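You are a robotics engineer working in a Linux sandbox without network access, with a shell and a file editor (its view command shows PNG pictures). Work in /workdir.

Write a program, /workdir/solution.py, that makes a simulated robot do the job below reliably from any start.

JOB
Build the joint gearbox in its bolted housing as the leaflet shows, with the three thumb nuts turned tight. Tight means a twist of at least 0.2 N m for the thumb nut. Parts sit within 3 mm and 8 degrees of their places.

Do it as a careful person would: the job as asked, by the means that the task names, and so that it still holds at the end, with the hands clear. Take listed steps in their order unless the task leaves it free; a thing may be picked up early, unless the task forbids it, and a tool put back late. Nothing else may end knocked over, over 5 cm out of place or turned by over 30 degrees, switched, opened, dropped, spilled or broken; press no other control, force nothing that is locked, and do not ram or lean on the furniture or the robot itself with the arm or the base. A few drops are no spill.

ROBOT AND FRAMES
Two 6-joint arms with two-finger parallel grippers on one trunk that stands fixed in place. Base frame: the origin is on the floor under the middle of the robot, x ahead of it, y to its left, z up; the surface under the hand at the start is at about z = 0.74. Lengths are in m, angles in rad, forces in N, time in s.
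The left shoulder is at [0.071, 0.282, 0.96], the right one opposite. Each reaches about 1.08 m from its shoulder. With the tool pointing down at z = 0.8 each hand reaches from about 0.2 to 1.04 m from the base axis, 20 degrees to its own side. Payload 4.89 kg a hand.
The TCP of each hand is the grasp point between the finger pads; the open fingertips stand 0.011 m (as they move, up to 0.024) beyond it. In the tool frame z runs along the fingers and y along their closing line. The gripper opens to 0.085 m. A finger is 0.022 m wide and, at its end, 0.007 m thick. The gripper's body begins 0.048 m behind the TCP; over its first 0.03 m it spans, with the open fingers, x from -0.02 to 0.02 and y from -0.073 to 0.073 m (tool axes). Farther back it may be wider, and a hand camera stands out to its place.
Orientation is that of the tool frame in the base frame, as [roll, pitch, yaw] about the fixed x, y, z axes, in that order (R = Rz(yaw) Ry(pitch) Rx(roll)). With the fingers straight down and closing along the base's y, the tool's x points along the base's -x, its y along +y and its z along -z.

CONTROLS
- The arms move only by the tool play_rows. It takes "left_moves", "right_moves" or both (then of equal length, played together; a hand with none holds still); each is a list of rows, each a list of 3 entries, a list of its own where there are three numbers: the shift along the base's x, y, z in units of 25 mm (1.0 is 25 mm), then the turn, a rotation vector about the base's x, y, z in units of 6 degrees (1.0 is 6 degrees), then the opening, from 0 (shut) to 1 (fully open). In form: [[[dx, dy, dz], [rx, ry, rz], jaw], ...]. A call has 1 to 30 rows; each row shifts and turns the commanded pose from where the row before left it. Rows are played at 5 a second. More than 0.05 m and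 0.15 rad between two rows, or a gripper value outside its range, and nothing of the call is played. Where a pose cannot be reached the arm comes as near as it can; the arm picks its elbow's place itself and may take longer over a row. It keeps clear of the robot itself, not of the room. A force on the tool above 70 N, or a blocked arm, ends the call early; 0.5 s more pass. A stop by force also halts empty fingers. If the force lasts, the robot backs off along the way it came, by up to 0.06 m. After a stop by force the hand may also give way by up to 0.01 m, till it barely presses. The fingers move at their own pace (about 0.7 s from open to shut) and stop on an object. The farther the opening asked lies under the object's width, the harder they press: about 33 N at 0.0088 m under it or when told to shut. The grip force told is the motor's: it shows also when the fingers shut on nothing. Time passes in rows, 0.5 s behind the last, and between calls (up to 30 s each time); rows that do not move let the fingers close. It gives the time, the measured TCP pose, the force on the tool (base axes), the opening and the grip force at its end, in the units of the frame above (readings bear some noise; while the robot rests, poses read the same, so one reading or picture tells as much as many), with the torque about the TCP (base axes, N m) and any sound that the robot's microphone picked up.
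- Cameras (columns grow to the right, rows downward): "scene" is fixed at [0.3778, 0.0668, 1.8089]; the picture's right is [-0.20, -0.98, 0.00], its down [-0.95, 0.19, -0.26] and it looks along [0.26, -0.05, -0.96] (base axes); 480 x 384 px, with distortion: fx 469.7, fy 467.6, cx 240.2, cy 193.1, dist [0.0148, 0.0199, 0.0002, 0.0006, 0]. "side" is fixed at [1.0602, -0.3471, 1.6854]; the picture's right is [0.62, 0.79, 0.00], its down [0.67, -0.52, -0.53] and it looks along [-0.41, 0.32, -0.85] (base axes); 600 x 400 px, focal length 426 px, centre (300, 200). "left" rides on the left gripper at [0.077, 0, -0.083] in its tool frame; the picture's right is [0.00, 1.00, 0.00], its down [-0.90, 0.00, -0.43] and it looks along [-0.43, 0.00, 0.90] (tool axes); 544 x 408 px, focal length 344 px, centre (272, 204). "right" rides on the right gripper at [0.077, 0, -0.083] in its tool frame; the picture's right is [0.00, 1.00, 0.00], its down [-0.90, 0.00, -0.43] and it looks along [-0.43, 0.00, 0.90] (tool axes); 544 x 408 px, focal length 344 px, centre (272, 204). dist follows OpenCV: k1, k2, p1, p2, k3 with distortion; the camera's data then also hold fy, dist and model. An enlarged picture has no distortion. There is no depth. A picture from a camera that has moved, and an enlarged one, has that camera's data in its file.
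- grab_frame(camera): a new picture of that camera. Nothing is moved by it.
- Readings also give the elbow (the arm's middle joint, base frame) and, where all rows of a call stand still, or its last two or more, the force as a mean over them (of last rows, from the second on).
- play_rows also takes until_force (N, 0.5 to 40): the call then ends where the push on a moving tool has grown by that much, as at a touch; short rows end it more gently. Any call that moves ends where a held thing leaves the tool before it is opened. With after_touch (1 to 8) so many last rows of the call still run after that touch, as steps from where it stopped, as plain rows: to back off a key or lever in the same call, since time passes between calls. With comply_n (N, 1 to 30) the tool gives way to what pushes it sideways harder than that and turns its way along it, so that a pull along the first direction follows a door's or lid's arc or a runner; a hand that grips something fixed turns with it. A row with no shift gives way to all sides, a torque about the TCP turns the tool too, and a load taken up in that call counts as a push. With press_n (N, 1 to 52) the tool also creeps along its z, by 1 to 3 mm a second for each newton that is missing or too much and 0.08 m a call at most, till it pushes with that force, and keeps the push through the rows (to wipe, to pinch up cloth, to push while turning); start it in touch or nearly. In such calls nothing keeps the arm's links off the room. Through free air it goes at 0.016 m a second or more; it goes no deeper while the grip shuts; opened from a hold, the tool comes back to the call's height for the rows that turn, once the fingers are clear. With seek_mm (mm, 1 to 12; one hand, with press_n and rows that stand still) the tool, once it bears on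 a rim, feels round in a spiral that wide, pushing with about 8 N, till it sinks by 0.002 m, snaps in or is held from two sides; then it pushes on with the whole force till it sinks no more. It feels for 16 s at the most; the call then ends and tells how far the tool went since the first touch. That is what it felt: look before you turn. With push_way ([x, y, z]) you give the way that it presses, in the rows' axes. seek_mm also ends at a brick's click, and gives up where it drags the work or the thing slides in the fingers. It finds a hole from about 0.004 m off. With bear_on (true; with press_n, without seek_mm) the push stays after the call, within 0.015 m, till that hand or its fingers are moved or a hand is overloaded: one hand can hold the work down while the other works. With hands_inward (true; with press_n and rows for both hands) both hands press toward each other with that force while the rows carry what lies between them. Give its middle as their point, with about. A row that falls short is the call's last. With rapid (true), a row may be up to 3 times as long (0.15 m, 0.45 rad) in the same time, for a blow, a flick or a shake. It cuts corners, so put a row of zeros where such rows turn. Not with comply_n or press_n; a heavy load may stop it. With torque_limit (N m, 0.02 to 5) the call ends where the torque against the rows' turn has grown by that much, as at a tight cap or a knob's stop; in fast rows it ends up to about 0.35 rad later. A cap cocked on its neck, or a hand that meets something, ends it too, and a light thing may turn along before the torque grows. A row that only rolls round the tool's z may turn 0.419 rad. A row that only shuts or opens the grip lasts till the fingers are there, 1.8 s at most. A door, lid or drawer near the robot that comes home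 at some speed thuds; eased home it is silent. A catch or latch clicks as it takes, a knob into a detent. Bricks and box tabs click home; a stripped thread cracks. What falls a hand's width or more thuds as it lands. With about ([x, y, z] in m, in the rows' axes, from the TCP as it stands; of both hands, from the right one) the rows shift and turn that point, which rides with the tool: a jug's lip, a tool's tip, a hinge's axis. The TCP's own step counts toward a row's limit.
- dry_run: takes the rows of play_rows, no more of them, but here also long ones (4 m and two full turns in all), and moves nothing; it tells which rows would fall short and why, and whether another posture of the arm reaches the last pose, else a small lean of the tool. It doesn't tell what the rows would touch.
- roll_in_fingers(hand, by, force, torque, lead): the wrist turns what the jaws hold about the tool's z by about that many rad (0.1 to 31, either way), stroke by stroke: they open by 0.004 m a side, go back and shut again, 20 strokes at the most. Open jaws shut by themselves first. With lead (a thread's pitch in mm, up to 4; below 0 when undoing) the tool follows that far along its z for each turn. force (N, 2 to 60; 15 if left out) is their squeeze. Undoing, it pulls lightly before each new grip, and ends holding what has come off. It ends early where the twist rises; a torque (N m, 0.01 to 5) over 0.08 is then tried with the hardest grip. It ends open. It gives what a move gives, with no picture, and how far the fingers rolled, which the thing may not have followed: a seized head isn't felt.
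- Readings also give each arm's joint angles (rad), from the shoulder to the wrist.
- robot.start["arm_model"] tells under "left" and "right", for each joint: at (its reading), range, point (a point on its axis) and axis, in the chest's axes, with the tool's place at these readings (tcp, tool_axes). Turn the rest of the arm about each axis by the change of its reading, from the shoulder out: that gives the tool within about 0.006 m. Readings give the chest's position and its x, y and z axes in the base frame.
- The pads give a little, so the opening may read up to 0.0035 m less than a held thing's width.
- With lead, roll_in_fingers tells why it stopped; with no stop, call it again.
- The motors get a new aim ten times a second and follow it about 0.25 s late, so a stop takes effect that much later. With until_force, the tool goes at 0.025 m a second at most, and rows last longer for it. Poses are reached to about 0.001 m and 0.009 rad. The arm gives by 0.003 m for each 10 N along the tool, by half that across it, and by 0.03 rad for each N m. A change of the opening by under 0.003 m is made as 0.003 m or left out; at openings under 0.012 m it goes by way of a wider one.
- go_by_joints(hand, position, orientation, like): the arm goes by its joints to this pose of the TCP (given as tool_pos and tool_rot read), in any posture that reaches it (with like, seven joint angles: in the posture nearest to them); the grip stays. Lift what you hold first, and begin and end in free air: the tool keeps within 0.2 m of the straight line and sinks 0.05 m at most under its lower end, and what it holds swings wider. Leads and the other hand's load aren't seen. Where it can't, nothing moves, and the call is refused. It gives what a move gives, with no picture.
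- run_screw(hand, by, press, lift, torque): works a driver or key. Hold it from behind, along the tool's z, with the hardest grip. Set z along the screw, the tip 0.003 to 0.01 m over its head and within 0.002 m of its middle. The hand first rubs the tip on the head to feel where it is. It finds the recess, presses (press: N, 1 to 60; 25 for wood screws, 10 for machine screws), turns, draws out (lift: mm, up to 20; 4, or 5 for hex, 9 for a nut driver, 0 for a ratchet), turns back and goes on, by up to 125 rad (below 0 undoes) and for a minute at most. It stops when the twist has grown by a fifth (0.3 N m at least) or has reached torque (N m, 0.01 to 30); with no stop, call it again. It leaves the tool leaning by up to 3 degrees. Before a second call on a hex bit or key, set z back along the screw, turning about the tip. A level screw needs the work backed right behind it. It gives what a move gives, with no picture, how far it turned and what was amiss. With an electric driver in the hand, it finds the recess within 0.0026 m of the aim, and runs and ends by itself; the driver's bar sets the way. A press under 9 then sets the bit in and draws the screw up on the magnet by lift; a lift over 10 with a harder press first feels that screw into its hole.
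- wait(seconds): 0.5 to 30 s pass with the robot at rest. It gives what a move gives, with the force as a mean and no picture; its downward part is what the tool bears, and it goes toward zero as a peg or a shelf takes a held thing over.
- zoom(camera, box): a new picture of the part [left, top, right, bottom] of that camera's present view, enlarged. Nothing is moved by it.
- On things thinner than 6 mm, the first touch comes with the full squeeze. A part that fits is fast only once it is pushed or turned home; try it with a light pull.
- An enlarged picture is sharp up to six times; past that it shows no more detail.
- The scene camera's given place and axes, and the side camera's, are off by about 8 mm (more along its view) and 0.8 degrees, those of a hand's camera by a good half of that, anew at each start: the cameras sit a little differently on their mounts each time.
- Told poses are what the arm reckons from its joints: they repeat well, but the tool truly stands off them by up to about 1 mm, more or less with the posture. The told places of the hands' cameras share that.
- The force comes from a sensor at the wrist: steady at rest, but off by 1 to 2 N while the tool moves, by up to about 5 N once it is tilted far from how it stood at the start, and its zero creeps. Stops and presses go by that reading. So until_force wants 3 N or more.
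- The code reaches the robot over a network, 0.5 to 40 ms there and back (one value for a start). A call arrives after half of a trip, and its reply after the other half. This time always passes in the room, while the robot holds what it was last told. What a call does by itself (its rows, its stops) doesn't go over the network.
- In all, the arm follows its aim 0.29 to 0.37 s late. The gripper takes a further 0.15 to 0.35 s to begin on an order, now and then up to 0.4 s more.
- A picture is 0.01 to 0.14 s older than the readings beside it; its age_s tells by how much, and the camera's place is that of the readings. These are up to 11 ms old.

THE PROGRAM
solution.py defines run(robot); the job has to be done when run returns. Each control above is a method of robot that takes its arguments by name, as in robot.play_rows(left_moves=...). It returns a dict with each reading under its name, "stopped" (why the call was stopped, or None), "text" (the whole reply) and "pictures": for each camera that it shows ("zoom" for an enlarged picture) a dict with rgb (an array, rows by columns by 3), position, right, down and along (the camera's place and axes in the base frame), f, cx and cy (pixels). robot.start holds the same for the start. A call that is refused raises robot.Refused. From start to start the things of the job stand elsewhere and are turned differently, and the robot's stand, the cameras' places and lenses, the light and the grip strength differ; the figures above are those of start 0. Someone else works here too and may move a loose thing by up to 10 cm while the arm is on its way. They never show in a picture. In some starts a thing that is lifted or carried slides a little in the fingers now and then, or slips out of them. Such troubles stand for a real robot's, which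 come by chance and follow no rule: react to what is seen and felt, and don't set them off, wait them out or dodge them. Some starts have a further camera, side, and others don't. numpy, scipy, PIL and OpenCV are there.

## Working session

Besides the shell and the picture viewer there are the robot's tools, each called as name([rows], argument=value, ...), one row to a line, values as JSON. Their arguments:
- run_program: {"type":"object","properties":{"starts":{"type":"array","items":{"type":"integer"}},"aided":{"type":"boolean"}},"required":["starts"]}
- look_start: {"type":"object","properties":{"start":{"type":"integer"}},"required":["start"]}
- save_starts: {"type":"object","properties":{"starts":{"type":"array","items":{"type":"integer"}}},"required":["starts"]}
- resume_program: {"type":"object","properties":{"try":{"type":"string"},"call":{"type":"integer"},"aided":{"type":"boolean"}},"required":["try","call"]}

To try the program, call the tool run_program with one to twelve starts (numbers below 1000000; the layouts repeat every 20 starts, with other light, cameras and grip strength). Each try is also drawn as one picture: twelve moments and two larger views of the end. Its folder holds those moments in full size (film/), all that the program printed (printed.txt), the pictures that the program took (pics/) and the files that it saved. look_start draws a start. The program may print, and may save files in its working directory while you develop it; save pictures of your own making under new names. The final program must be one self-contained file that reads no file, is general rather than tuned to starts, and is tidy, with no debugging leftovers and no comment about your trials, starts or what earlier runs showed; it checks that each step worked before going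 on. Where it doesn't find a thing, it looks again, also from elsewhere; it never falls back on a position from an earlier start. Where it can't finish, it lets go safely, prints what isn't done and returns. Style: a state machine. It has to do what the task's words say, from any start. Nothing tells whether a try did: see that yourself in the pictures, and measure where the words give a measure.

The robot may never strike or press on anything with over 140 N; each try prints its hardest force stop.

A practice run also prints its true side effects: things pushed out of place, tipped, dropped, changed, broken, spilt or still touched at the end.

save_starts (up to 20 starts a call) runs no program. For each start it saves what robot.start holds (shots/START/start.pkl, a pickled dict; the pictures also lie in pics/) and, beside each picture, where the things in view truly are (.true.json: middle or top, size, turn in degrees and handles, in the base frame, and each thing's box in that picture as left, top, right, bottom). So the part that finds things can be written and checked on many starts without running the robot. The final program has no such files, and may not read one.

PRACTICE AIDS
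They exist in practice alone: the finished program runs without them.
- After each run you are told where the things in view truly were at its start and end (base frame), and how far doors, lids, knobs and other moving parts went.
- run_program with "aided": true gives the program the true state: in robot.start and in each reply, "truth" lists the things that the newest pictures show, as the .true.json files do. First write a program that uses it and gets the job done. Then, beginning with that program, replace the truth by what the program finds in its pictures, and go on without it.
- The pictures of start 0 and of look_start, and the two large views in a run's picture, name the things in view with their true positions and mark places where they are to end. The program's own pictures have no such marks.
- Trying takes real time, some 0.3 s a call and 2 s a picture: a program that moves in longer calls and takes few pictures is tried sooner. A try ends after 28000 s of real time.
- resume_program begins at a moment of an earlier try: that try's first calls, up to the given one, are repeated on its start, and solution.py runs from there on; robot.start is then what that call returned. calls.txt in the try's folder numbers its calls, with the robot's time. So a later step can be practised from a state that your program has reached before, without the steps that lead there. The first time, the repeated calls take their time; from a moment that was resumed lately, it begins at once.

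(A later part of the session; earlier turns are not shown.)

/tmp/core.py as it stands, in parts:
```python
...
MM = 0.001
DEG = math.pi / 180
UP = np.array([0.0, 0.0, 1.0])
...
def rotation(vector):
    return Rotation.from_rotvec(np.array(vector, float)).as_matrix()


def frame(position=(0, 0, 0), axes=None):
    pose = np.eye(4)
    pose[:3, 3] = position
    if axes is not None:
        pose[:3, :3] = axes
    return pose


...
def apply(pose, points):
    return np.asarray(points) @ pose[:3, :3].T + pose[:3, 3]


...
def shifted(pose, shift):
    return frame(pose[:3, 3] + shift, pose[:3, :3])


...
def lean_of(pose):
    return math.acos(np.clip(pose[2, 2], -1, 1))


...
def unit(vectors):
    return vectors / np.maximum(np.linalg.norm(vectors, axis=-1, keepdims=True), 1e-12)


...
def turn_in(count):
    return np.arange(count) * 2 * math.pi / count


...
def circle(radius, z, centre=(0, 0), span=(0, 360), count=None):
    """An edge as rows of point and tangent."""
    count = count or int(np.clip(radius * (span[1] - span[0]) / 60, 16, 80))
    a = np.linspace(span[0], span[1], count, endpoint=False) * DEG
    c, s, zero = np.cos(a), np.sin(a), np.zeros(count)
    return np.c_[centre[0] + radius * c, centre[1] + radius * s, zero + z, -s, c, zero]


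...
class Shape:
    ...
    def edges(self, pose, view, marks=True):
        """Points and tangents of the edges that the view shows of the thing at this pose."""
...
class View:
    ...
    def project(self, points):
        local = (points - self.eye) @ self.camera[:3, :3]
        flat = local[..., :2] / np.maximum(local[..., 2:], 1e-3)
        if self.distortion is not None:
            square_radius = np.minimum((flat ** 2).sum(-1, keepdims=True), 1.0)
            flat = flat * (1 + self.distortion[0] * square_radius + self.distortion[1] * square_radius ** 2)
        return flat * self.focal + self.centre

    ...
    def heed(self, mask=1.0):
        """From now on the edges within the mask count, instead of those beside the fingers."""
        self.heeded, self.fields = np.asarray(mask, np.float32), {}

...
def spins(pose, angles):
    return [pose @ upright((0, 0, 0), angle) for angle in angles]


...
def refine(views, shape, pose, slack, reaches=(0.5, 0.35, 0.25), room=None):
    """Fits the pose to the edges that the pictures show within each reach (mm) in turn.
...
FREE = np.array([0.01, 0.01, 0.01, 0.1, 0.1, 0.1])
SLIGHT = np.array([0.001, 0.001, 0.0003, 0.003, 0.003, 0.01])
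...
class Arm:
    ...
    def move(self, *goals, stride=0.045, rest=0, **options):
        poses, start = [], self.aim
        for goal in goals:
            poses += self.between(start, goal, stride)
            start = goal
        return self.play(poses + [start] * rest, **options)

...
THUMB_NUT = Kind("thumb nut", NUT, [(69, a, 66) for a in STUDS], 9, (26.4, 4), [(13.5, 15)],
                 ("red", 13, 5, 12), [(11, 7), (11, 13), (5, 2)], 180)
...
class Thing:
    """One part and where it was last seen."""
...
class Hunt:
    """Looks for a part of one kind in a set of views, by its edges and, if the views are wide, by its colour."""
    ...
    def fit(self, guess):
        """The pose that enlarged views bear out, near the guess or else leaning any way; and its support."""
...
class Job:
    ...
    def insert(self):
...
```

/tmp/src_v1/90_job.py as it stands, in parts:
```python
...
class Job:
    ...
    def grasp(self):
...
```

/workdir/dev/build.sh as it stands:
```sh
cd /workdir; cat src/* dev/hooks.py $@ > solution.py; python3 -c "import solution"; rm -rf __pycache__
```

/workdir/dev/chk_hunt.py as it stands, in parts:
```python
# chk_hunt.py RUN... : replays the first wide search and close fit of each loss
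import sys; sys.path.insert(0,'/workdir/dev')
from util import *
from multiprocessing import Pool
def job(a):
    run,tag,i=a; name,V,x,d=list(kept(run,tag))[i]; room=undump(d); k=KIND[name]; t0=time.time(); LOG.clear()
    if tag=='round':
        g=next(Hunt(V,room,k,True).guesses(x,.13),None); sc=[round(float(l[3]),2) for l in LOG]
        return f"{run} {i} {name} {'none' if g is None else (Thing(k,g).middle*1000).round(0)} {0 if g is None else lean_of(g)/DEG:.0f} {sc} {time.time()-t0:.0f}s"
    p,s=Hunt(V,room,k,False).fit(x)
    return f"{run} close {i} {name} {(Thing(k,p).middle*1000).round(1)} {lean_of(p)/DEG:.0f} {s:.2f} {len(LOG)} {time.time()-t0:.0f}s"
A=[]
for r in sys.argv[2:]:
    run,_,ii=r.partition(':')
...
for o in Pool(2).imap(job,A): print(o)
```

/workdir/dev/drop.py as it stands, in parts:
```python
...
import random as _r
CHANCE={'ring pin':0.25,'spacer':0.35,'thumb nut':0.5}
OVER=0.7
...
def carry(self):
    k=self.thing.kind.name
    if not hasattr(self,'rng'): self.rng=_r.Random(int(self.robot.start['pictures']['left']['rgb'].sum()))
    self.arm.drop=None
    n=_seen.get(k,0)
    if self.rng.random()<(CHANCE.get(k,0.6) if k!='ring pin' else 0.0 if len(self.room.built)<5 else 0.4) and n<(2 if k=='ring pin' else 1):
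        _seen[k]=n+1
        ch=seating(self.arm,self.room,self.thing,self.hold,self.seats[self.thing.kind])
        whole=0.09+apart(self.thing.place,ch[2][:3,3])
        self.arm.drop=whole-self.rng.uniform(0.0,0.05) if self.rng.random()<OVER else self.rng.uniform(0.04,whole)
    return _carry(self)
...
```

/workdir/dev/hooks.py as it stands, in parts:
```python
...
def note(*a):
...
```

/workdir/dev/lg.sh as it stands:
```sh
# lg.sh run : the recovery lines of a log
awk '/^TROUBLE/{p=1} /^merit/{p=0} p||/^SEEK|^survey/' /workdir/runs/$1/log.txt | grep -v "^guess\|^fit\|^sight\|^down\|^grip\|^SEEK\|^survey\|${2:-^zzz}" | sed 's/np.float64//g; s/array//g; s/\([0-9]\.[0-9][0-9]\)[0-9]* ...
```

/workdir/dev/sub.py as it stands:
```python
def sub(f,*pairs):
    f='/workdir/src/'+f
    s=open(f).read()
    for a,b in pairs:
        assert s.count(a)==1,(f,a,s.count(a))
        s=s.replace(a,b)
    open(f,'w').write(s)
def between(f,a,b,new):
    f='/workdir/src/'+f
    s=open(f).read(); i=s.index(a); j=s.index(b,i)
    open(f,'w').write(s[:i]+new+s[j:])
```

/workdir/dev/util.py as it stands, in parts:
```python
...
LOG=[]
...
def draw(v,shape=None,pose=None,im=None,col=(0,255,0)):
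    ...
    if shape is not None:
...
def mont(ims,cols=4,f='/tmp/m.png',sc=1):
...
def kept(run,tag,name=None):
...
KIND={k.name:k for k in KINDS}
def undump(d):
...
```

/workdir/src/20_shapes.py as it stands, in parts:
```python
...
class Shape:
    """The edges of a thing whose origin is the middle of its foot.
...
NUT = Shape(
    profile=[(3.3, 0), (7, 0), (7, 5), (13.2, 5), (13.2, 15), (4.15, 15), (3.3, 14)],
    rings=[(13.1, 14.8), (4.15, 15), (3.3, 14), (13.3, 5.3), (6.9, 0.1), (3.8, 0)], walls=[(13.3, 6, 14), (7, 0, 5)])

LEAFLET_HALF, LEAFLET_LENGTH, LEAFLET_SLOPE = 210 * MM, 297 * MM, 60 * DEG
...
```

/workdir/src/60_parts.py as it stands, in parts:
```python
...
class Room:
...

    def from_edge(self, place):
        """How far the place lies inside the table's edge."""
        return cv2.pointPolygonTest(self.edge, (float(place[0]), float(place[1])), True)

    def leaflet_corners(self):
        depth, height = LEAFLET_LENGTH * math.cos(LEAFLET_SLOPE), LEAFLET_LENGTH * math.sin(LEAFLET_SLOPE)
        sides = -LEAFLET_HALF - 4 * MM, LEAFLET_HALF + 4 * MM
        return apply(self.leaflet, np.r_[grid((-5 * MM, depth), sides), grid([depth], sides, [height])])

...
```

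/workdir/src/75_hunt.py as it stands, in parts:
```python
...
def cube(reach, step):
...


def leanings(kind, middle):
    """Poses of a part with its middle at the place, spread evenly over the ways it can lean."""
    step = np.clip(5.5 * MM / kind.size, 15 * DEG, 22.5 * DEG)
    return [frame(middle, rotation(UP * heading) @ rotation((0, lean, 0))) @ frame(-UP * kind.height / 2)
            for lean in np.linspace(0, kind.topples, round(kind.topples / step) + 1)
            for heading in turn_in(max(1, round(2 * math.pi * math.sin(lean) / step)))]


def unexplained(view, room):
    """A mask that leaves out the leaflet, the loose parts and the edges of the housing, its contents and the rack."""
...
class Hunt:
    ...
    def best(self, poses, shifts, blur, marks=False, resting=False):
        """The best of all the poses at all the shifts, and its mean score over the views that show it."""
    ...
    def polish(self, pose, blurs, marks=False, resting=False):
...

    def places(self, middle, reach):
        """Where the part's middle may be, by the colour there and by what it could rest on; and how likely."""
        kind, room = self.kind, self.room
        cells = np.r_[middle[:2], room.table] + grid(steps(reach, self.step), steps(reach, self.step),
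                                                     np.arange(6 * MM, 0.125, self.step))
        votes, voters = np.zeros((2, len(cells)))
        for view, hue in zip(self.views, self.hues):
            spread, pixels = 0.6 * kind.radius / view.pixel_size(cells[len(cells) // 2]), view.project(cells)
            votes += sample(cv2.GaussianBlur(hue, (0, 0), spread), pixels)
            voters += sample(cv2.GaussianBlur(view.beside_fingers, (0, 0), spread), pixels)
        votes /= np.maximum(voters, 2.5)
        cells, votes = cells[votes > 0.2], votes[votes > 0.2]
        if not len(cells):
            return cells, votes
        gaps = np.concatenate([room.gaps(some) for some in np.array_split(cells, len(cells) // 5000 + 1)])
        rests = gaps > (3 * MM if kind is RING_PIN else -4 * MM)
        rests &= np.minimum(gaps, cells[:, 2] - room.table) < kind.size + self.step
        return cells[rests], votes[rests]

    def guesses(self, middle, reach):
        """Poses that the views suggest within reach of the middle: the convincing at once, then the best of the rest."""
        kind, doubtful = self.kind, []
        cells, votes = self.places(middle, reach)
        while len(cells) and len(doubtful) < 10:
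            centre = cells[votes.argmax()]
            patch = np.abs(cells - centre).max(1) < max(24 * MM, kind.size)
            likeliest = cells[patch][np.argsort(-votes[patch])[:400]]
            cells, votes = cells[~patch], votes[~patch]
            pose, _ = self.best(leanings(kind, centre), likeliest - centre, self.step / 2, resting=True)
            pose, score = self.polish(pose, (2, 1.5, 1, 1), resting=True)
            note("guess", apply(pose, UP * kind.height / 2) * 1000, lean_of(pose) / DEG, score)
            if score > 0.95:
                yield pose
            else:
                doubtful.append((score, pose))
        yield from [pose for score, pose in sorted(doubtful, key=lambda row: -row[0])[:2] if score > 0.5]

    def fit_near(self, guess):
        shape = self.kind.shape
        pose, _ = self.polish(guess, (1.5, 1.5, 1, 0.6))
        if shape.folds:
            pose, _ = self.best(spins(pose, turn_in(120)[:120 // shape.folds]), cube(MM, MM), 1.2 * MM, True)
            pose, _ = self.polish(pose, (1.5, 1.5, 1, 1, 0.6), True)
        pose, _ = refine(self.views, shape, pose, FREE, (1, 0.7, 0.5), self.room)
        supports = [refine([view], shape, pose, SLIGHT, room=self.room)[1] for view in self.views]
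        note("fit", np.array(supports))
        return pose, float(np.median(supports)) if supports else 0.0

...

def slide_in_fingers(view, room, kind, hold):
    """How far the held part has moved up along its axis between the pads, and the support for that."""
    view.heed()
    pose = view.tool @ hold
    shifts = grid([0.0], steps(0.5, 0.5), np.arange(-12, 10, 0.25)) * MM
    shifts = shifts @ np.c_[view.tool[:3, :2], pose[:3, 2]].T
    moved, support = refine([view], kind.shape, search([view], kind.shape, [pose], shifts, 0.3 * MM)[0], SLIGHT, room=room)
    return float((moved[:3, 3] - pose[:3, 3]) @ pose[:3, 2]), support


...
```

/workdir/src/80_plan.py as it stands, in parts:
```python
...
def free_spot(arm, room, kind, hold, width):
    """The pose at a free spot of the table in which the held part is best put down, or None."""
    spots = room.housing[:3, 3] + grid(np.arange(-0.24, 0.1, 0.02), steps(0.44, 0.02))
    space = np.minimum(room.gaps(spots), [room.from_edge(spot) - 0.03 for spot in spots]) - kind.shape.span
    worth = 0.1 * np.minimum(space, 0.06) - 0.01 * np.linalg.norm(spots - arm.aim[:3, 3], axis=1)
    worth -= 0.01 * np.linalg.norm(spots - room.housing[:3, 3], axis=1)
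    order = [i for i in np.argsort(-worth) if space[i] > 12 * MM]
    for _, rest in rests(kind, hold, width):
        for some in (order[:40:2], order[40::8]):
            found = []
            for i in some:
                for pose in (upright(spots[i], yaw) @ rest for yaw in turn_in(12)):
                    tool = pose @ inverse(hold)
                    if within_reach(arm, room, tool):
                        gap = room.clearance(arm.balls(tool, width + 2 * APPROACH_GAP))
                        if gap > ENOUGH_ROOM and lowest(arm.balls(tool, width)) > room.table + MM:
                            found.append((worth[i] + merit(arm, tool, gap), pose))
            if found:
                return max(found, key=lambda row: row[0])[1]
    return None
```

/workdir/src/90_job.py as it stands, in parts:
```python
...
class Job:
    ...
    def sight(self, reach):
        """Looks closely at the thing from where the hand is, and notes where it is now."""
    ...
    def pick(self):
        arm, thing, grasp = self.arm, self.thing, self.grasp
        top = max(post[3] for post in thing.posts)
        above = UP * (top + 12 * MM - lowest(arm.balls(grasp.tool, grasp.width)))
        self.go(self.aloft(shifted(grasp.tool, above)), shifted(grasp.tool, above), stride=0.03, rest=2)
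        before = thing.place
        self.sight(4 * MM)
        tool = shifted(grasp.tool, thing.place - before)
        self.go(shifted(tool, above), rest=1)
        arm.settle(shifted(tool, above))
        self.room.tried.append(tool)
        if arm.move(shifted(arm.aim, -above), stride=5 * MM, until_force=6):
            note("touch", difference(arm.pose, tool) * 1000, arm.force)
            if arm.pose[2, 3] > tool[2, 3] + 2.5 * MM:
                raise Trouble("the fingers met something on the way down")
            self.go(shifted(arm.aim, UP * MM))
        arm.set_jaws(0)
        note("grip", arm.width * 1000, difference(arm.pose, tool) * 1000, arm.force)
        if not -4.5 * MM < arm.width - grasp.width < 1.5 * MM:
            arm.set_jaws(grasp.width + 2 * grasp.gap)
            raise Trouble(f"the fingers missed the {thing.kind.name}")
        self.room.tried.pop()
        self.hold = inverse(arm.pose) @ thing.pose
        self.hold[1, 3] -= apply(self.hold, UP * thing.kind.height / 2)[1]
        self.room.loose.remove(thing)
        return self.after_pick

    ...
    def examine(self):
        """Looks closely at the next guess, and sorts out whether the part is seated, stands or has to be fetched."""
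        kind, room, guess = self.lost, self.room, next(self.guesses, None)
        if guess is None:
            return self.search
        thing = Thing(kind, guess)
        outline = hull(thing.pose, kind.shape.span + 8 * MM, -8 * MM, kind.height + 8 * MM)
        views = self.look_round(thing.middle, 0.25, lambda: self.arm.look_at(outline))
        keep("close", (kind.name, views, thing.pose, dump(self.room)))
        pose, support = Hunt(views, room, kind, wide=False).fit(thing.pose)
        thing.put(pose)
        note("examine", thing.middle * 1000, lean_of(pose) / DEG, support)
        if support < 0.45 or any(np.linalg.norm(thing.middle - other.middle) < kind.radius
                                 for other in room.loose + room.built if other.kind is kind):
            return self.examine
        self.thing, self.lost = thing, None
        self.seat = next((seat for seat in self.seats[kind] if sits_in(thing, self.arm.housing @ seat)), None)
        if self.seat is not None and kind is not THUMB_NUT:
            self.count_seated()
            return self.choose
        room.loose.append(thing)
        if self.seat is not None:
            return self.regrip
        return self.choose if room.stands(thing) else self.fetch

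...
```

View /tmp/m.png

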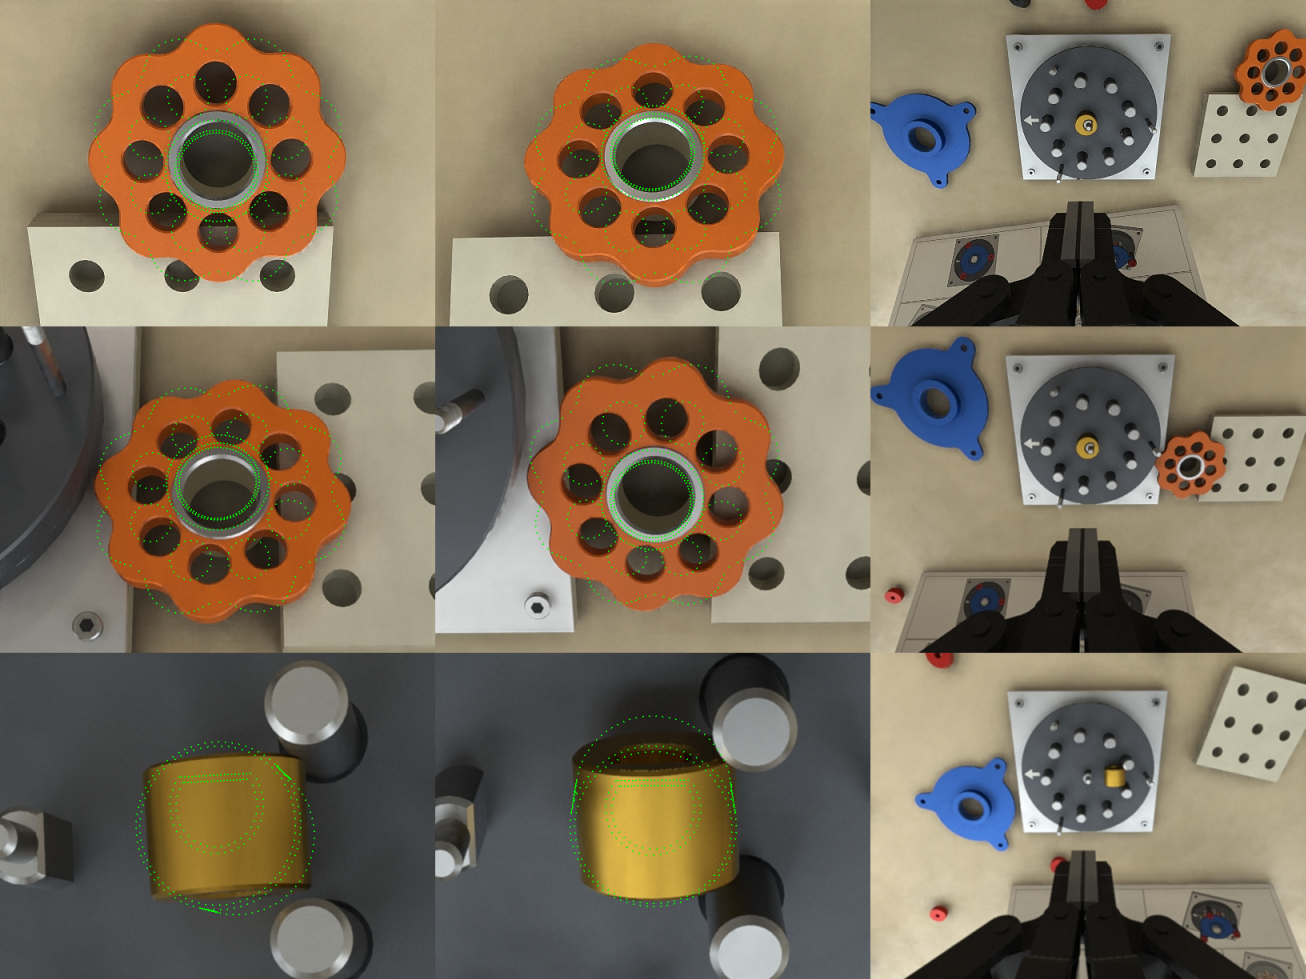

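```bash
cd /workdir && export OMP_NUM_THREADS=1 && sh dev/lg.sh 021_start30 | sed -n 45,60p; grep -A14 "aside.*752" runs/021_start30/log.txt | cut -c1-120| head -20; sh dev/lg.sh 021_start28; cat > /tmp/a.py <<'E'
import sys; sys.path.insert(0,'/workdir/dev')
from util import *
ims=[]
C=list(kept('021_start30','close'))
for name,V,x,d in (C[2],[c for c in C if c[0]=='cam'][1]):
    q,s=Hunt(V,undump(d),KIND[name],False).fit(x); print(Thing(KIND[name],x).middle,lean_of(x)/DEG,LOG); LOG.clear()
    ims+=[draw(w,KIND[name].shape,q,draw(w,KIND[name].shape,x,col=(255,0,0))) for w in V[:5:2]]
mont(ims,3,sc=.8)
E
python3 /tmp/a.py
```

```text
TROUBLE 1127.5 carry PRACTICE DROP
search cam [ 0.7 -0. 0.74] 5
examine [699.18 30.68 784.56] 90.44 0.87
fetch [('left', True, (4.31), (0.02), (0.00), )]
aside [779.93 169.85 752.67] 90.0
search cam [0.78 0.18 0.74] 5
examine [780.59 180.94 754.49] 6.5 0.41
search cam [0.7 0.2 0.74] 5
examine [780.56 181.07 754.58] 4.78 0.37
search cam [0.87 0.2 0.74] 5
examine [780.44 180.89 753.91] 5.8 0.36
search cam [ 0.7 -0. 0.74] 5
search cam [ 0.87 -0. 0.74] 5
search cam [0.7 0.4 0.74] 5
search cam [0.87 0.4 0.74] 5
search cam [0.53 0.2 0.74] 5
aside [779.93 169.85 752.67] 90.0
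down ft hand): the force on the tool changed by as much [ 0.72 -0.2  -0.08 -5.24  1.97 -5.87] [-0.3 -0.6  0.8]
search cam [0.78 0.18 0.74] 5
guess [779.93 179.35 751.17] 0.0 1.59
fit [0.27 0.41 0.42 0.28 0.46]
fit [0.27 0.41 0.42 0.28 0.46]
examine [780.59 180.94 754.49] 6.5 0.41
search cam [0.7  0.2  0.74] 5
guess [779.43 178.85 749.17] 0.0 1.4
fit [0.3  0.37 0.4  0.23 0.4 ]
fit [0.3  0.37 0.4  0.23 0.4 ]
examine [780.56 181.07 754.58] 4.78 0.37
search cam [0.87 0.2  0.74] 5
guess [779.93 178.85 750.67] 0.0 1.61
fit [0.26 0.36 0.39 0.24 0.38]
TROUBLE 403.8 carry PRACTICE DROP
search lobed disc [0.5 0.15 0.74] 4
examine [486.89 171.34 808.07] 0.08 0.83
fetch [('left', True, (17.96), (0.03), (0.00), )]
aside [380.42 329.73 740.01] 0.0
TROUBLE 549.6 pick the spacer is not where it was
search spacer [ 0.38 -0.23 0.74] 5
examine [ 250.22 -137.8 738.72] 90.41 0.22
examine [ 247.47 -326.9 745.19] 96.58 0.21
examine [ 314.34 -208.74 754.22] 0.12 0.98
TROUBLE 665.8 carry PRACTICE DROP
search spacer [0.5 0.22 0.74] 5
examine [507.77 110.48 808.02] 94.3 0.81
fetch [('left', True, (13.42), (0.01), (0.00), )]
aside [380.42 -10.27 768.01] 180.0
[0.78 0.16 0.75] 89.99999999999999 [('fit', array([0.37, 0.43, 0.45, 0.44, 0.27])), ('fit', array([0.37, 0.43, 0.45, 0.44, 0.27]))]
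[0.78 0.18 0.75] 0.0 [('fit', array([0.27, 0.41, 0.42, 0.28, 0.46])), ('fit', array([0.27, 0.41, 0.42, 0.28, 0.46]))]
```

View /tmp/m.png

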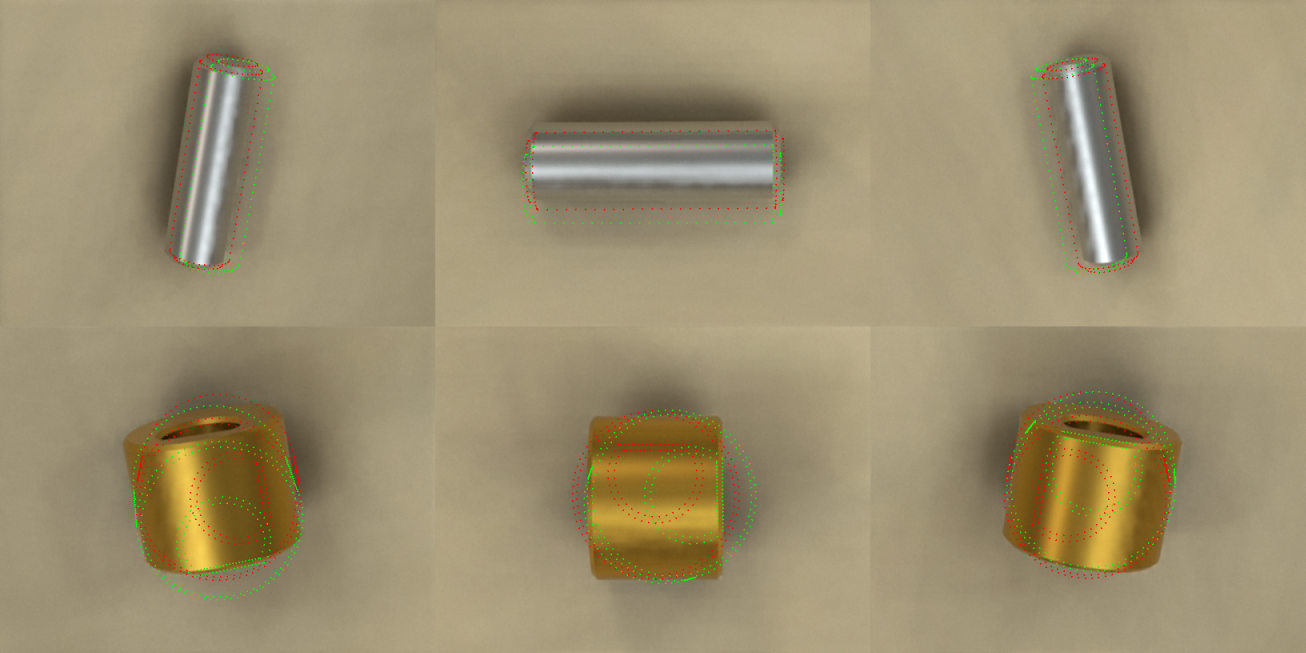

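```bash
cd /workdir && export OMP_NUM_THREADS=1 && python3 - <<'E'
import sys; sys.path.insert(0,'dev')
from sub import *
between('75_hunt.py','    def fit_near','def slide_in_fingers','''    def sharpen(self, guess):
        """The pose near the guess that suits the part's round edges best, and its score."""
        pose, _ = self.polish(guess, (1.5, 1.5, 1))
        pose, _ = self.best([pose], cube(4 * MM, 0.5 * MM), 0.45 * MM)
        return self.polish(pose, (0.7, 0.5, 0.35))

    def confirm(self, pose):
        """Fits the part's turn and its fine pose. Gives that and its support."""
        shape = self.kind.shape
        if shape.folds:
            pose, _ = self.best(spins(pose, turn_in(120)[:120 // shape.folds]), cube(MM, MM), MM, True)
            pose, _ = self.polish(pose, (1.5, 1, 1, 0.6), True)
        pose, _ = refine(self.views, shape, pose, FREE, (1, 0.7, 0.5), self.room)
        supports = [refine([view], shape, pose, SLIGHT, room=self.room)[1] for view in self.views]
        note("fit", np.array(supports))
        return pose, float(np.median(supports)) if supports else 0.0

    def fit(self, guess):
        """The pose that enlarged views bear out, near the guess or else leaning any way; and its support."""
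        fits, starts = [self.confirm(self.sharpen(guess)[0])], []
        if fits[0][1] < 0.7:
            for view in self.views:
                view.heed(unexplained(view, self.room))
            for pose, _ in best_first(self.best([pose], cube(12 * MM, 3 * MM), 1.8 * MM, resting=True)
                                      for pose in leanings(self.kind, apply(guess, UP * self.kind.height / 2))):
                if len(starts) < 14 and all(pose[:3, 2] @ other[:3, 2] < 0.85 for other in starts):
                    starts.append(pose)
            fits += [self.confirm(pose) for pose, _ in best_first(map(self.sharpen, starts))[:2]]
        pose, support = best_first(fits)[0]
        return shifted(pose, UP * max(0.0, self.room.table - apply(pose, self.kind.skin)[:, 2].min())), support


''')
sub('75_hunt.py',('''def leanings(''','''def best_first(fits):
    return sorted(fits, key=lambda fit: -fit[1])


def leanings('''),
('doubtful.append((score, pose))','doubtful.append((pose, score))'),
('for score, pose in sorted(doubtful, key=lambda row: -row[0])[:2]','for pose, score in best_first(doubtful)[:2]'),
('''        rests &= np.minimum(gaps, cells[:, 2] - room.table) < kind.size + self.step
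''','''        rests &= (np.minimum(gaps, cells[:, 2] - room.table) < kind.size + self.step) & (room.from_edge(cells) > 3 * MM)
'''))
between('60_parts.py','    def from_edge','    def leaflet_corners','''    def from_edge(self, places):
        """How far each place lies inside the table's edge."""
        sides, offsets = unit(np.roll(self.edge, -1, 0) - self.edge), places[..., None, :2] - self.edge
        return (sides[:, 1] * offsets[..., 0] - sides[:, 0] * offsets[..., 1]).min(-1)

''')
sub('80_plan.py',('[room.from_edge(spot) - 0.03 for spot in spots]','room.from_edge(spots) - 0.03'))
sub('90_job.py',('if support < 0.45 or any','if support < 0.6 or any'),
('''        before = thing.place
        self.sight(4 * MM)''','''        self.room.tried.append(grasp.tool)
        before = thing.place
        self.sight(4 * MM)'''),
('''        self.room.tried.append(tool)
        if arm.move(shifted(arm.aim, -above)''','''        if arm.move(shifted(arm.aim, -above)'''))
E
python3 - <<'E'
import sys; sys.path.insert(0,'/workdir/dev')
from util import *
for run in ('021_start30','014_start20'):
    r=undump(next(kept(run,'close'))[3]); P=np.array([[.7,0,0],[.45,.3,0],[.3,0,0]]); print(r.from_edge(P),[cv2.pointPolygonTest(r.edge,(p[0],p[1]),True) for p in P],r.from_edge(P[0]))
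E
python3 dev/chk_hunt.py close 021_start30:0,1,2,5,6,9,10,11,12,13,14,15,16,17 021_start28 021_start29:0,1,2 014_start20:1,2,7 014_start21 017_start23 017_start26| cut -c5-
```

```text
[ 0.24 -0.01 -0.16] [0.23906928300857544, -0.01093071699142456, -0.16093069314956665] 0.23906929492950435
[ 0.26  0.04 -0.11] [0.26096132448445275, 0.03889903426170349, -0.1111009418964386] 0.2609613120405424
start30 close 0 ring pin [566.2 -99.  746.5] 90 0.82 1 1s
start30 close 1 ring pin [735.2  -6.6 777.8] 90 0.85 1 2s
start30 close 2 ring pin [778.8 159.4 746.2] 90 0.79 1 1s
start30 close 5 ring pin [778.8 159.1 746.3] 90 0.81 1 1s
start30 close 6 ring pin [779.  159.5 746.2] 90 0.77 1 2s
start30 close 9 ring pin [778.9 159.2 746.2] 90 0.79 1 2s
start30 close 10 ring pin [778.8 159.1 746.2] 90 0.78 1 1s
start30 close 11 ring pin [779.8 159.7 746.2] 90 0.76 1 1s
start30 close 12 ring pin [732.6 -40.3 779.5] 10 0.85 1 1s
start30 close 13 ring pin [732.7 -41.2 779.5] 11 0.80 1 1s
start30 close 14 cam [699.3  30.7 784.3] 90 0.93 3 52s
start30 close 15 cam [780.6 179.2 752.7] 90 0.90 3 51s
start30 close 16 cam [780.5 179.3 752.6] 90 0.88 3 53s
start30 close 17 cam [780.5 179.1 752.3] 90 0.89 3 52s
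start28 close 0 lobed disc [486.9 171.3 808.1] 0 0.84 1 8s
start28 close 1 spacer [ 250.2 -137.8  749.2] 89 0.23 3 29s
start28 close 2 spacer [ 247.5 -326.7  750.6] 97 0.20 3 11s
start28 close 3 spacer [ 314.3 -208.7  754.2] 0 0.97 1 2s
start28 close 4 spacer [507.8 110.5 808. ] 94 0.81 1 2s
start29 close 0 ring pin [670.3 127.6 792.5] 0 0.97 1 2s
start29 close 1 cam [592.1 114.2 785.1] 90 0.93 3 54s
start29 close 2 lobed disc [633.6 223.6 763. ] 3 0.53 3 40s
start20 close 1 ring pin [575.5  57.3 758.7] 90 0.86 3 27s
start20 close 2 ring pin [575.4  57.2 758.9] 91 0.89 3 28s
start20 close 7 ring pin [575.4  57.  759.1] 90 0.88 3 29s
start21 close 0 ring pin [504.1 -79.3 792.5] 0 0.95 1 2s
start21 close 1 cam [550.2 -52.8 782.5] 0 0.95 1 8s
start21 close 2 lobed disc [481.9  58.9 760.5] 13 0.90 1 8s
start21 close 3 output flange [ 397.6 -494.3  765.2] 1 0.89 1 7s
start21 close 4 spacer [ 559.7 -203.9  755.9] 90 0.88 1 2s
start21 close 5 thumb nut [ 671.2 -218.   755.1] 39 0.90 1 2s
start23 close 0 ring pin [376.6  71.3 746.7] 90 0.88 1 2s
start23 close 1 ring pin [638.1 -16.3 746.7] 90 0.89 1 2s
start23 close 2 lobed disc [349.7 -64.5 750.2] 0 0.86 1 8s
start23 close 3 spacer [436.  -74.2 766.7] 0 0.96 1 2s
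start23 close 4 thumb nut [ 506.8 -186.1  748.3] 1 0.76 3 39s
start23 close 5 thumb nut [ 521.6 -175.9  754.1] 90 0.74 1 2s
start26 close 0 ring pin [588.2 200.8 747.2] 90 0.75 1 2s
start26 close 1 ring pin [578.5 -66.8 759. ] 91 0.86 1 2s
start26 close 2 ring pin [510.1 -79.5 746.9] 90 0.84 1 2s
start26 close 3 thumb nut [ 690.9 -127.   748.1] 0 0.90 1 3s
```

```bash
cd /workdir && export OMP_NUM_THREADS=1 && sh dev/lg.sh 017_start23 | tail -12; cat > /tmp/a.py <<'E'
import sys; sys.path.insert(0,'/workdir/dev')
from util import *
ims=[]
C=list(kept('017_start23','close'))
for name,V,x,d in C[4:6]:
    q,s=Hunt(V,undump(d),KIND[name],False).fit(x); print(Thing(KIND[name],x).middle,lean_of(x)/DEG,LOG,lean_of(q)/DEG); LOG.clear()
    ims+=[draw(w,KIND[name].shape,q) for w in V[1:4]]
mont(ims,3,sc=.7)
E
python3 /tmp/a.py
```

```text
TROUBLE 1044.0 carry PRACTICE DROP
search thumb nut [ 0.56 -0.03 0.74] 5
search thumb nut [ 0.5 -0. 0.74] 5
search thumb nut [ 0.67 -0. 0.74] 5
search thumb nut [ 0.5 -0.2 0.74] 5
examine [ 506.98 -186.08 747.94] 177.4 0.61
fetch [('right', True, (8.04), (0.02), (0.00), )]
aside [ 512.65 -180.41 754.1 ] 90.0
search thumb nut [ 0.52 -0.18 0.74] 5
examine [ 521.58 -175.9 754.01] 89.82 0.76
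fetch [('right', True, (17.63), (0.02), (0.00), )]
aside [ 540.15 -180.41 740.6 ] 0.0
[ 0.51 -0.19  0.75] 180.0 [('fit', array([0.63, 0.63, 0.53, 0.58, 0.62])), ('fit', array([0.73, 0.78, 0.82, 0.73, 0.76])), ('fit', array([0.63, 0.63, 0.53, 0.58, 0.62]))] 0.6653861958965679
[ 0.52 -0.18  0.75] 89.27509676896597 [('fit', array([0.74, 0.6 , 0.77, 0.71, 0.75]))] 89.66190169669576
```

View /tmp/m.png

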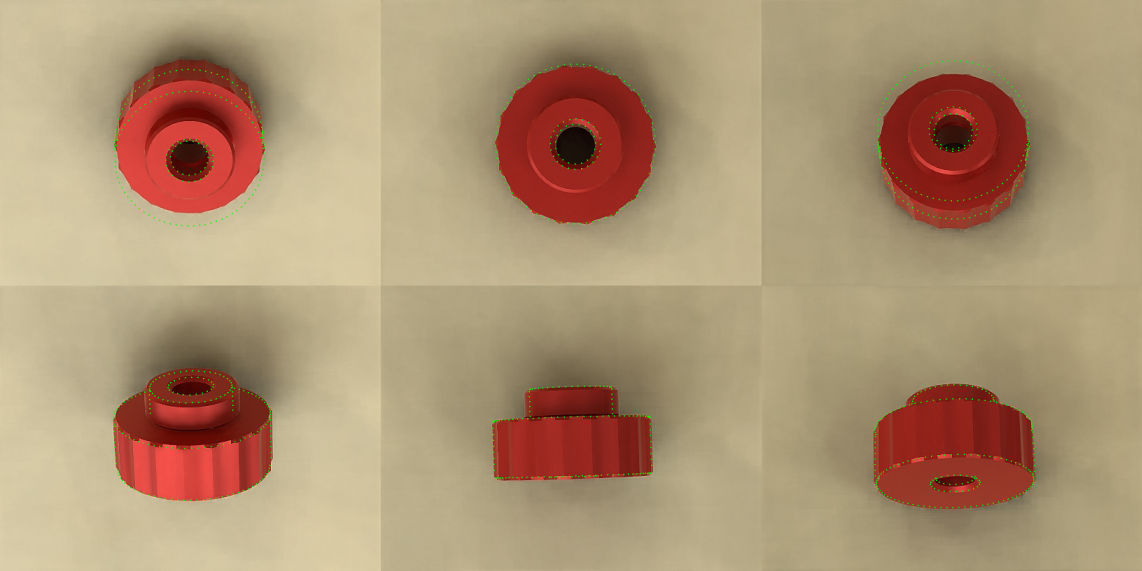

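```bash
cd /workdir && export OMP_NUM_THREADS=1 && python3 - <<'E'
import sys; sys.path.insert(0,'dev')
from sub import *
sub('20_shapes.py',('''    profile=[(3.3, 0), (7, 0), (7, 5), (13.2, 5), (13.2, 15), (4.15, 15), (3.3, 14)],
    rings=[(13.1, 14.8), (4.15, 15), (3.3, 14), (13.3, 5.3), (6.9, 0.1), (3.8, 0)], walls=[(13.3, 6, 14), (7, 0, 5)])''',
'''    profile=[(4.15, 0), (7, 0), (7, 5), (13.2, 5), (13.2, 15), (4.15, 15), (3.3, 14), (3.3, 1)],
    rings=[(13.1, 14.8), (4.15, 15), (3.3, 14), (13.3, 5.3), (7.1, 4.9), (7, 0.1), (4.15, 0), (3.3, 1)],
    walls=[(13.3, 6, 14), (7, 0, 5)])'''))
E
cat > /tmp/a.py <<'E'
import sys; sys.path.insert(0,'/workdir/dev')
from util import *
for run in ('017_start23','017_start26','014_start21','020_start3','020_start12','020_start17'):
  for name,V,x,d in kept(run,'close','thumb nut'):
    k=KIND[name]; H=Hunt(V,undump(d),k,False); o=[]
    for g in (x,x@frame(UP*k.height,rotation((np.pi,0,0)))):
        p,s=H.sharpen(g); q,sup=H.confirm(p); o.append((round(lean_of(q)/DEG),round(s,2),round(sup,2),round(H.best([q],np.zeros((1,3)),.3*MM,True)[1],2)))
    print(run,o)
E
python3 /tmp/a.py
```

```text
017_start23 [(179, 0.51, 0.58, 0.49), (1, 0.54, 0.76, 0.55)]
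017_start23 [(90, 0.54, 0.79, 0.52), (89, 0.38, 0.63, 0.36)]
017_start26 [(0, 0.55, 0.9, 0.56), (179, 0.33, 0.45, 0.32)]
014_start21 [(39, 0.58, 0.89, 0.59), (156, 0.23, 0.27, 0.21)]
020_start3 [(0, 0.57, 0.89, 0.57), (179, 0.34, 0.46, 0.33)]
020_start12 [(0, 0.48, 0.87, 0.51), (179, 0.32, 0.46, 0.31)]
020_start17 [(0, 0.57, 0.85, 0.55), (179, 0.36, 0.45, 0.35)]
```

```bash
cd /workdir && export OMP_NUM_THREADS=1 && cat > /tmp/a.py <<'E'
import sys; sys.path.insert(0,'/workdir/dev')
from util import *
name,V,x,d=next(kept('017_start23','close','thumb nut'))
k=KIND[name]; H=Hunt(V,undump(d),k,False); q,s=H.confirm(H.sharpen(x)[0]); print(q[:3,3],undump(d).table)
ims=[]
for w in V[1:4]:
    c=w.project(Thing(k,q).middle).astype(int); im=cv2.resize(w.rgb.astype(np.uint8),None,fx=2,fy=2,interpolation=cv2.INTER_CUBIC)
    for u in w.project(k.shape.edges(q,w)[0]): cv2.circle(im,tuple(np.round(u*2+.5).astype(int)),1,(0,255,0),-1)
    ims.append(im[2*c[1]-270:2*c[1]+270,2*c[0]-250:2*c[0]+250])
mont(ims,3)
E
python3 /tmp/a.py
```

```text
[ 0.51 -0.19  0.76] 0.7406038794929112
```

View /tmp/m.png

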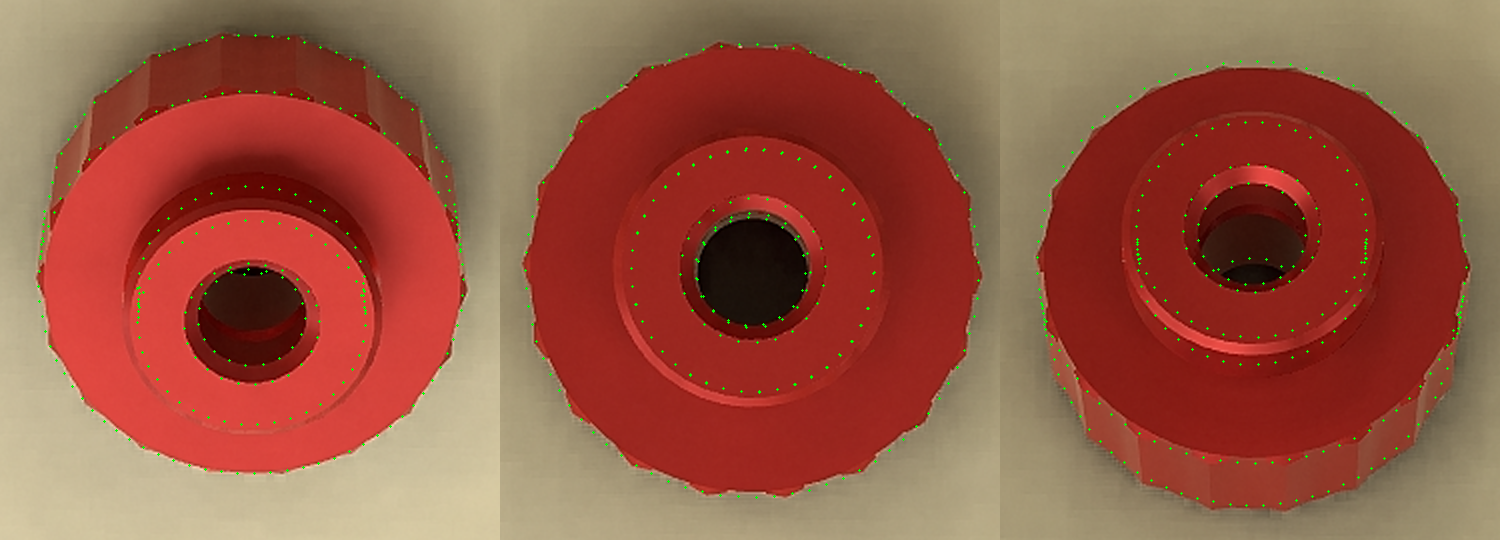

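```bash
cd /workdir && export OMP_NUM_THREADS=1 && python3 - <<'E'
import sys; sys.path.insert(0,'dev')
from sub import *
between('20_shapes.py','NUT = Shape(','LEAFLET_HALF, LEAFLET_LENGTH, LEAFLET_SLOPE =','''NUT = Shape(
    profile=[(4.15, 0), (7.5, 0), (8, 0.5), (8, 5), (13.2, 5), (13.2, 15), (4.15, 15), (3.3, 14), (3.3, 1)],
    rings=[(13.1, 14.8), (4.15, 15), (3.3, 14), (13.2, 5.1), (8.05, 4.9), (8, 0.5), (7.5, 0), (4.15, 0), (3.3, 1)],
    walls=[(13.3, 6, 14), (8, 0.5, 5)])

''')
E
cat > /tmp/a.py <<'E'
import sys; sys.path.insert(0,'/workdir/dev')
from util import *
for run in ('017_start23','017_start26','014_start21','020_start3','020_start12','020_start17'):
  for name,V,x,d in kept(run,'close','thumb nut'):
    k=KIND[name]; H=Hunt(V,undump(d),k,False); o=[]
    for g in (x,x@frame(UP*k.height,rotation((np.pi,0,0)))):
        p,s=H.sharpen(g); q,sup=H.confirm(p); o.append((round(lean_of(q)/DEG),round(s,2),round(sup,2),round(H.best([q],np.zeros((1,3)),.3*MM,True)[1],2)))
    print(run,o)
E
python3 /tmp/a.py; python3 dev/chk_fits.py 017_start23 017_start24 017_start26 021_start28 | grep -v "ring pin"; grep -h "^twist\|^roll" runs/021_start28/log.txt | cut -c1-150
```

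```text
017_start23 [(179, 0.61, 0.89, 0.62), (1, 0.53, 0.73, 0.55)]
017_start23 [(89, 0.57, 0.79, 0.56), (90, 0.35, 0.51, 0.34)]
017_start26 [(0, 0.55, 0.9, 0.56), (180, 0.27, 0.38, 0.27)]
014_start21 [(39, 0.6, 0.92, 0.61), (141, 0.23, 0.37, 0.27)]
020_start3 [(0, 0.57, 0.86, 0.58), (179, 0.29, 0.38, 0.29)]
020_start12 [(0, 0.49, 0.86, 0.51), (179, 0.27, 0.4, 0.26)]
020_start17 [(0, 0.56, 0.83, 0.56), (179, 0.29, 0.37, 0.29)]
017_start23 (([0. , 0. , 0.8]), ([0.03, 0.12, 1.  ])) (([-0.41,  0.74]), ([0.73, 0.98])) (([-1.82,  0.75]), ([0.77, 0.97]))
017_start24 (([0.  , 0.  , 0.79]), ([0.12, 0.39, 0.99])) (([-0.15,  0.53]), ([2.2 , 0.96])) (([-1.6 ,  0.67]), ([1.2 , 0.94]))
017_start26 (([0. , 0. , 0.8]), ([0.02, 0.08, 0.99])) (([-0.53,  0.64]), ([0.81, 0.95])) (([-0.96,  0.72]), ([1.41, 0.97]))

021_start28 (([0.  , 0.  , 0.01]), ([0.03, 0.04, 0.98])) (([-0.27,  0.47]), ([0.69, 0.96])) (([-1.57,  0.73]), ([1.2 , 0.91]))
  sight spacer [0.03 0.   0.01]
roll ['fingers rolled: 18.151', 'strokes: 7'] [0.22 0.31 3.71]
twist  40.0 26.9
roll ['fingers rolled: 17.628', 'strokes: 7'] [ 0.08 -0.06  1.51]
twist  39.8 26.4
roll ['fingers rolled: 0.314', 'strokes: 2', 'stopped: the twist at the wrist rose to the torque asked for'] [ 0.22 -0.06  1.31]
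roll ['fingers rolled: 17.977', 'strokes: 7'] [0.12 0.16 5.13]
twist  39.9 26.9
roll ['fingers rolled: 17.628', 'strokes: 7'] [0.32 0.45 3.64]
twist  39.9 26.4
roll ['fingers rolled: 0.628', 'strokes: 2', 'stopped: the twist at the wrist rose to the torque asked for'] [-0.49 -0.03  3.65]
roll ['fingers rolled: 19.024', 'strokes: 7'] [0.36 0.21 3.74]
twist  39.5 25.9
roll ['fingers rolled: 17.68', 'strokes: 8', 'stopped: the twist at the wrist rose to the torque asked for'] [0.11 0.06 1.64]
```

```bash
cd /workdir && export OMP_NUM_THREADS=1 && python3 - <<'E'
import sys; sys.path.insert(0,'dev')
from sub import *
sub('75_hunt.py',('''        if fits[0][1] < 0.7:
''','''        if fits[0][1] < 0.7 or self.kind is THUMB_NUT:
'''),
('''        return shifted(pose, UP * max(0.0, self.room.table - apply(pose, self.kind.skin)[:, 2].min())), support
''','''        sunk = self.room.table - apply(pose, self.kind.skin)[:, 2].min()
        return shifted(pose, UP * sunk) if 0 < sunk < 1.5 * MM else pose, support
'''))
s=open('dev/drop.py').read()
s=s.replace("'thumb nut':0.5","'thumb nut':0.5,'lobed disc':0.0,'output flange':0.9,'gearbox cover':0.9,'cam':0.3").replace("<5 else 0.4","<6 else 0.25")
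open('dev/drop.py','w').write(s)
E
cat > /tmp/a.py <<'E'
import sys; sys.path.insert(0,'/workdir/dev')
from util import *
for run in ('017_start23','017_start26'):
  for name,V,x,d in kept(run,'close','thumb nut'):
    k=KIND[name]; o=[]
    for g in (x,x@frame(UP*k.height,rotation((np.pi,0,0)))):
        t=time.time(); q,sup=Hunt(V,undump(d),k,False).fit(g); o.append((round(lean_of(q)/DEG),round(sup,2),round(time.time()-t)))
    print(run,o)
E
python3 /tmp/a.py; sh dev/build.sh dev/drop.py
```

```text
017_start23 [(179, 0.89, 45), (179, 0.89, 44)]
017_start23 [(89, 0.79, 44), (89, 0.79, 44)]
017_start26 [(0, 0.9, 50), (0, 0.9, 50)]
```

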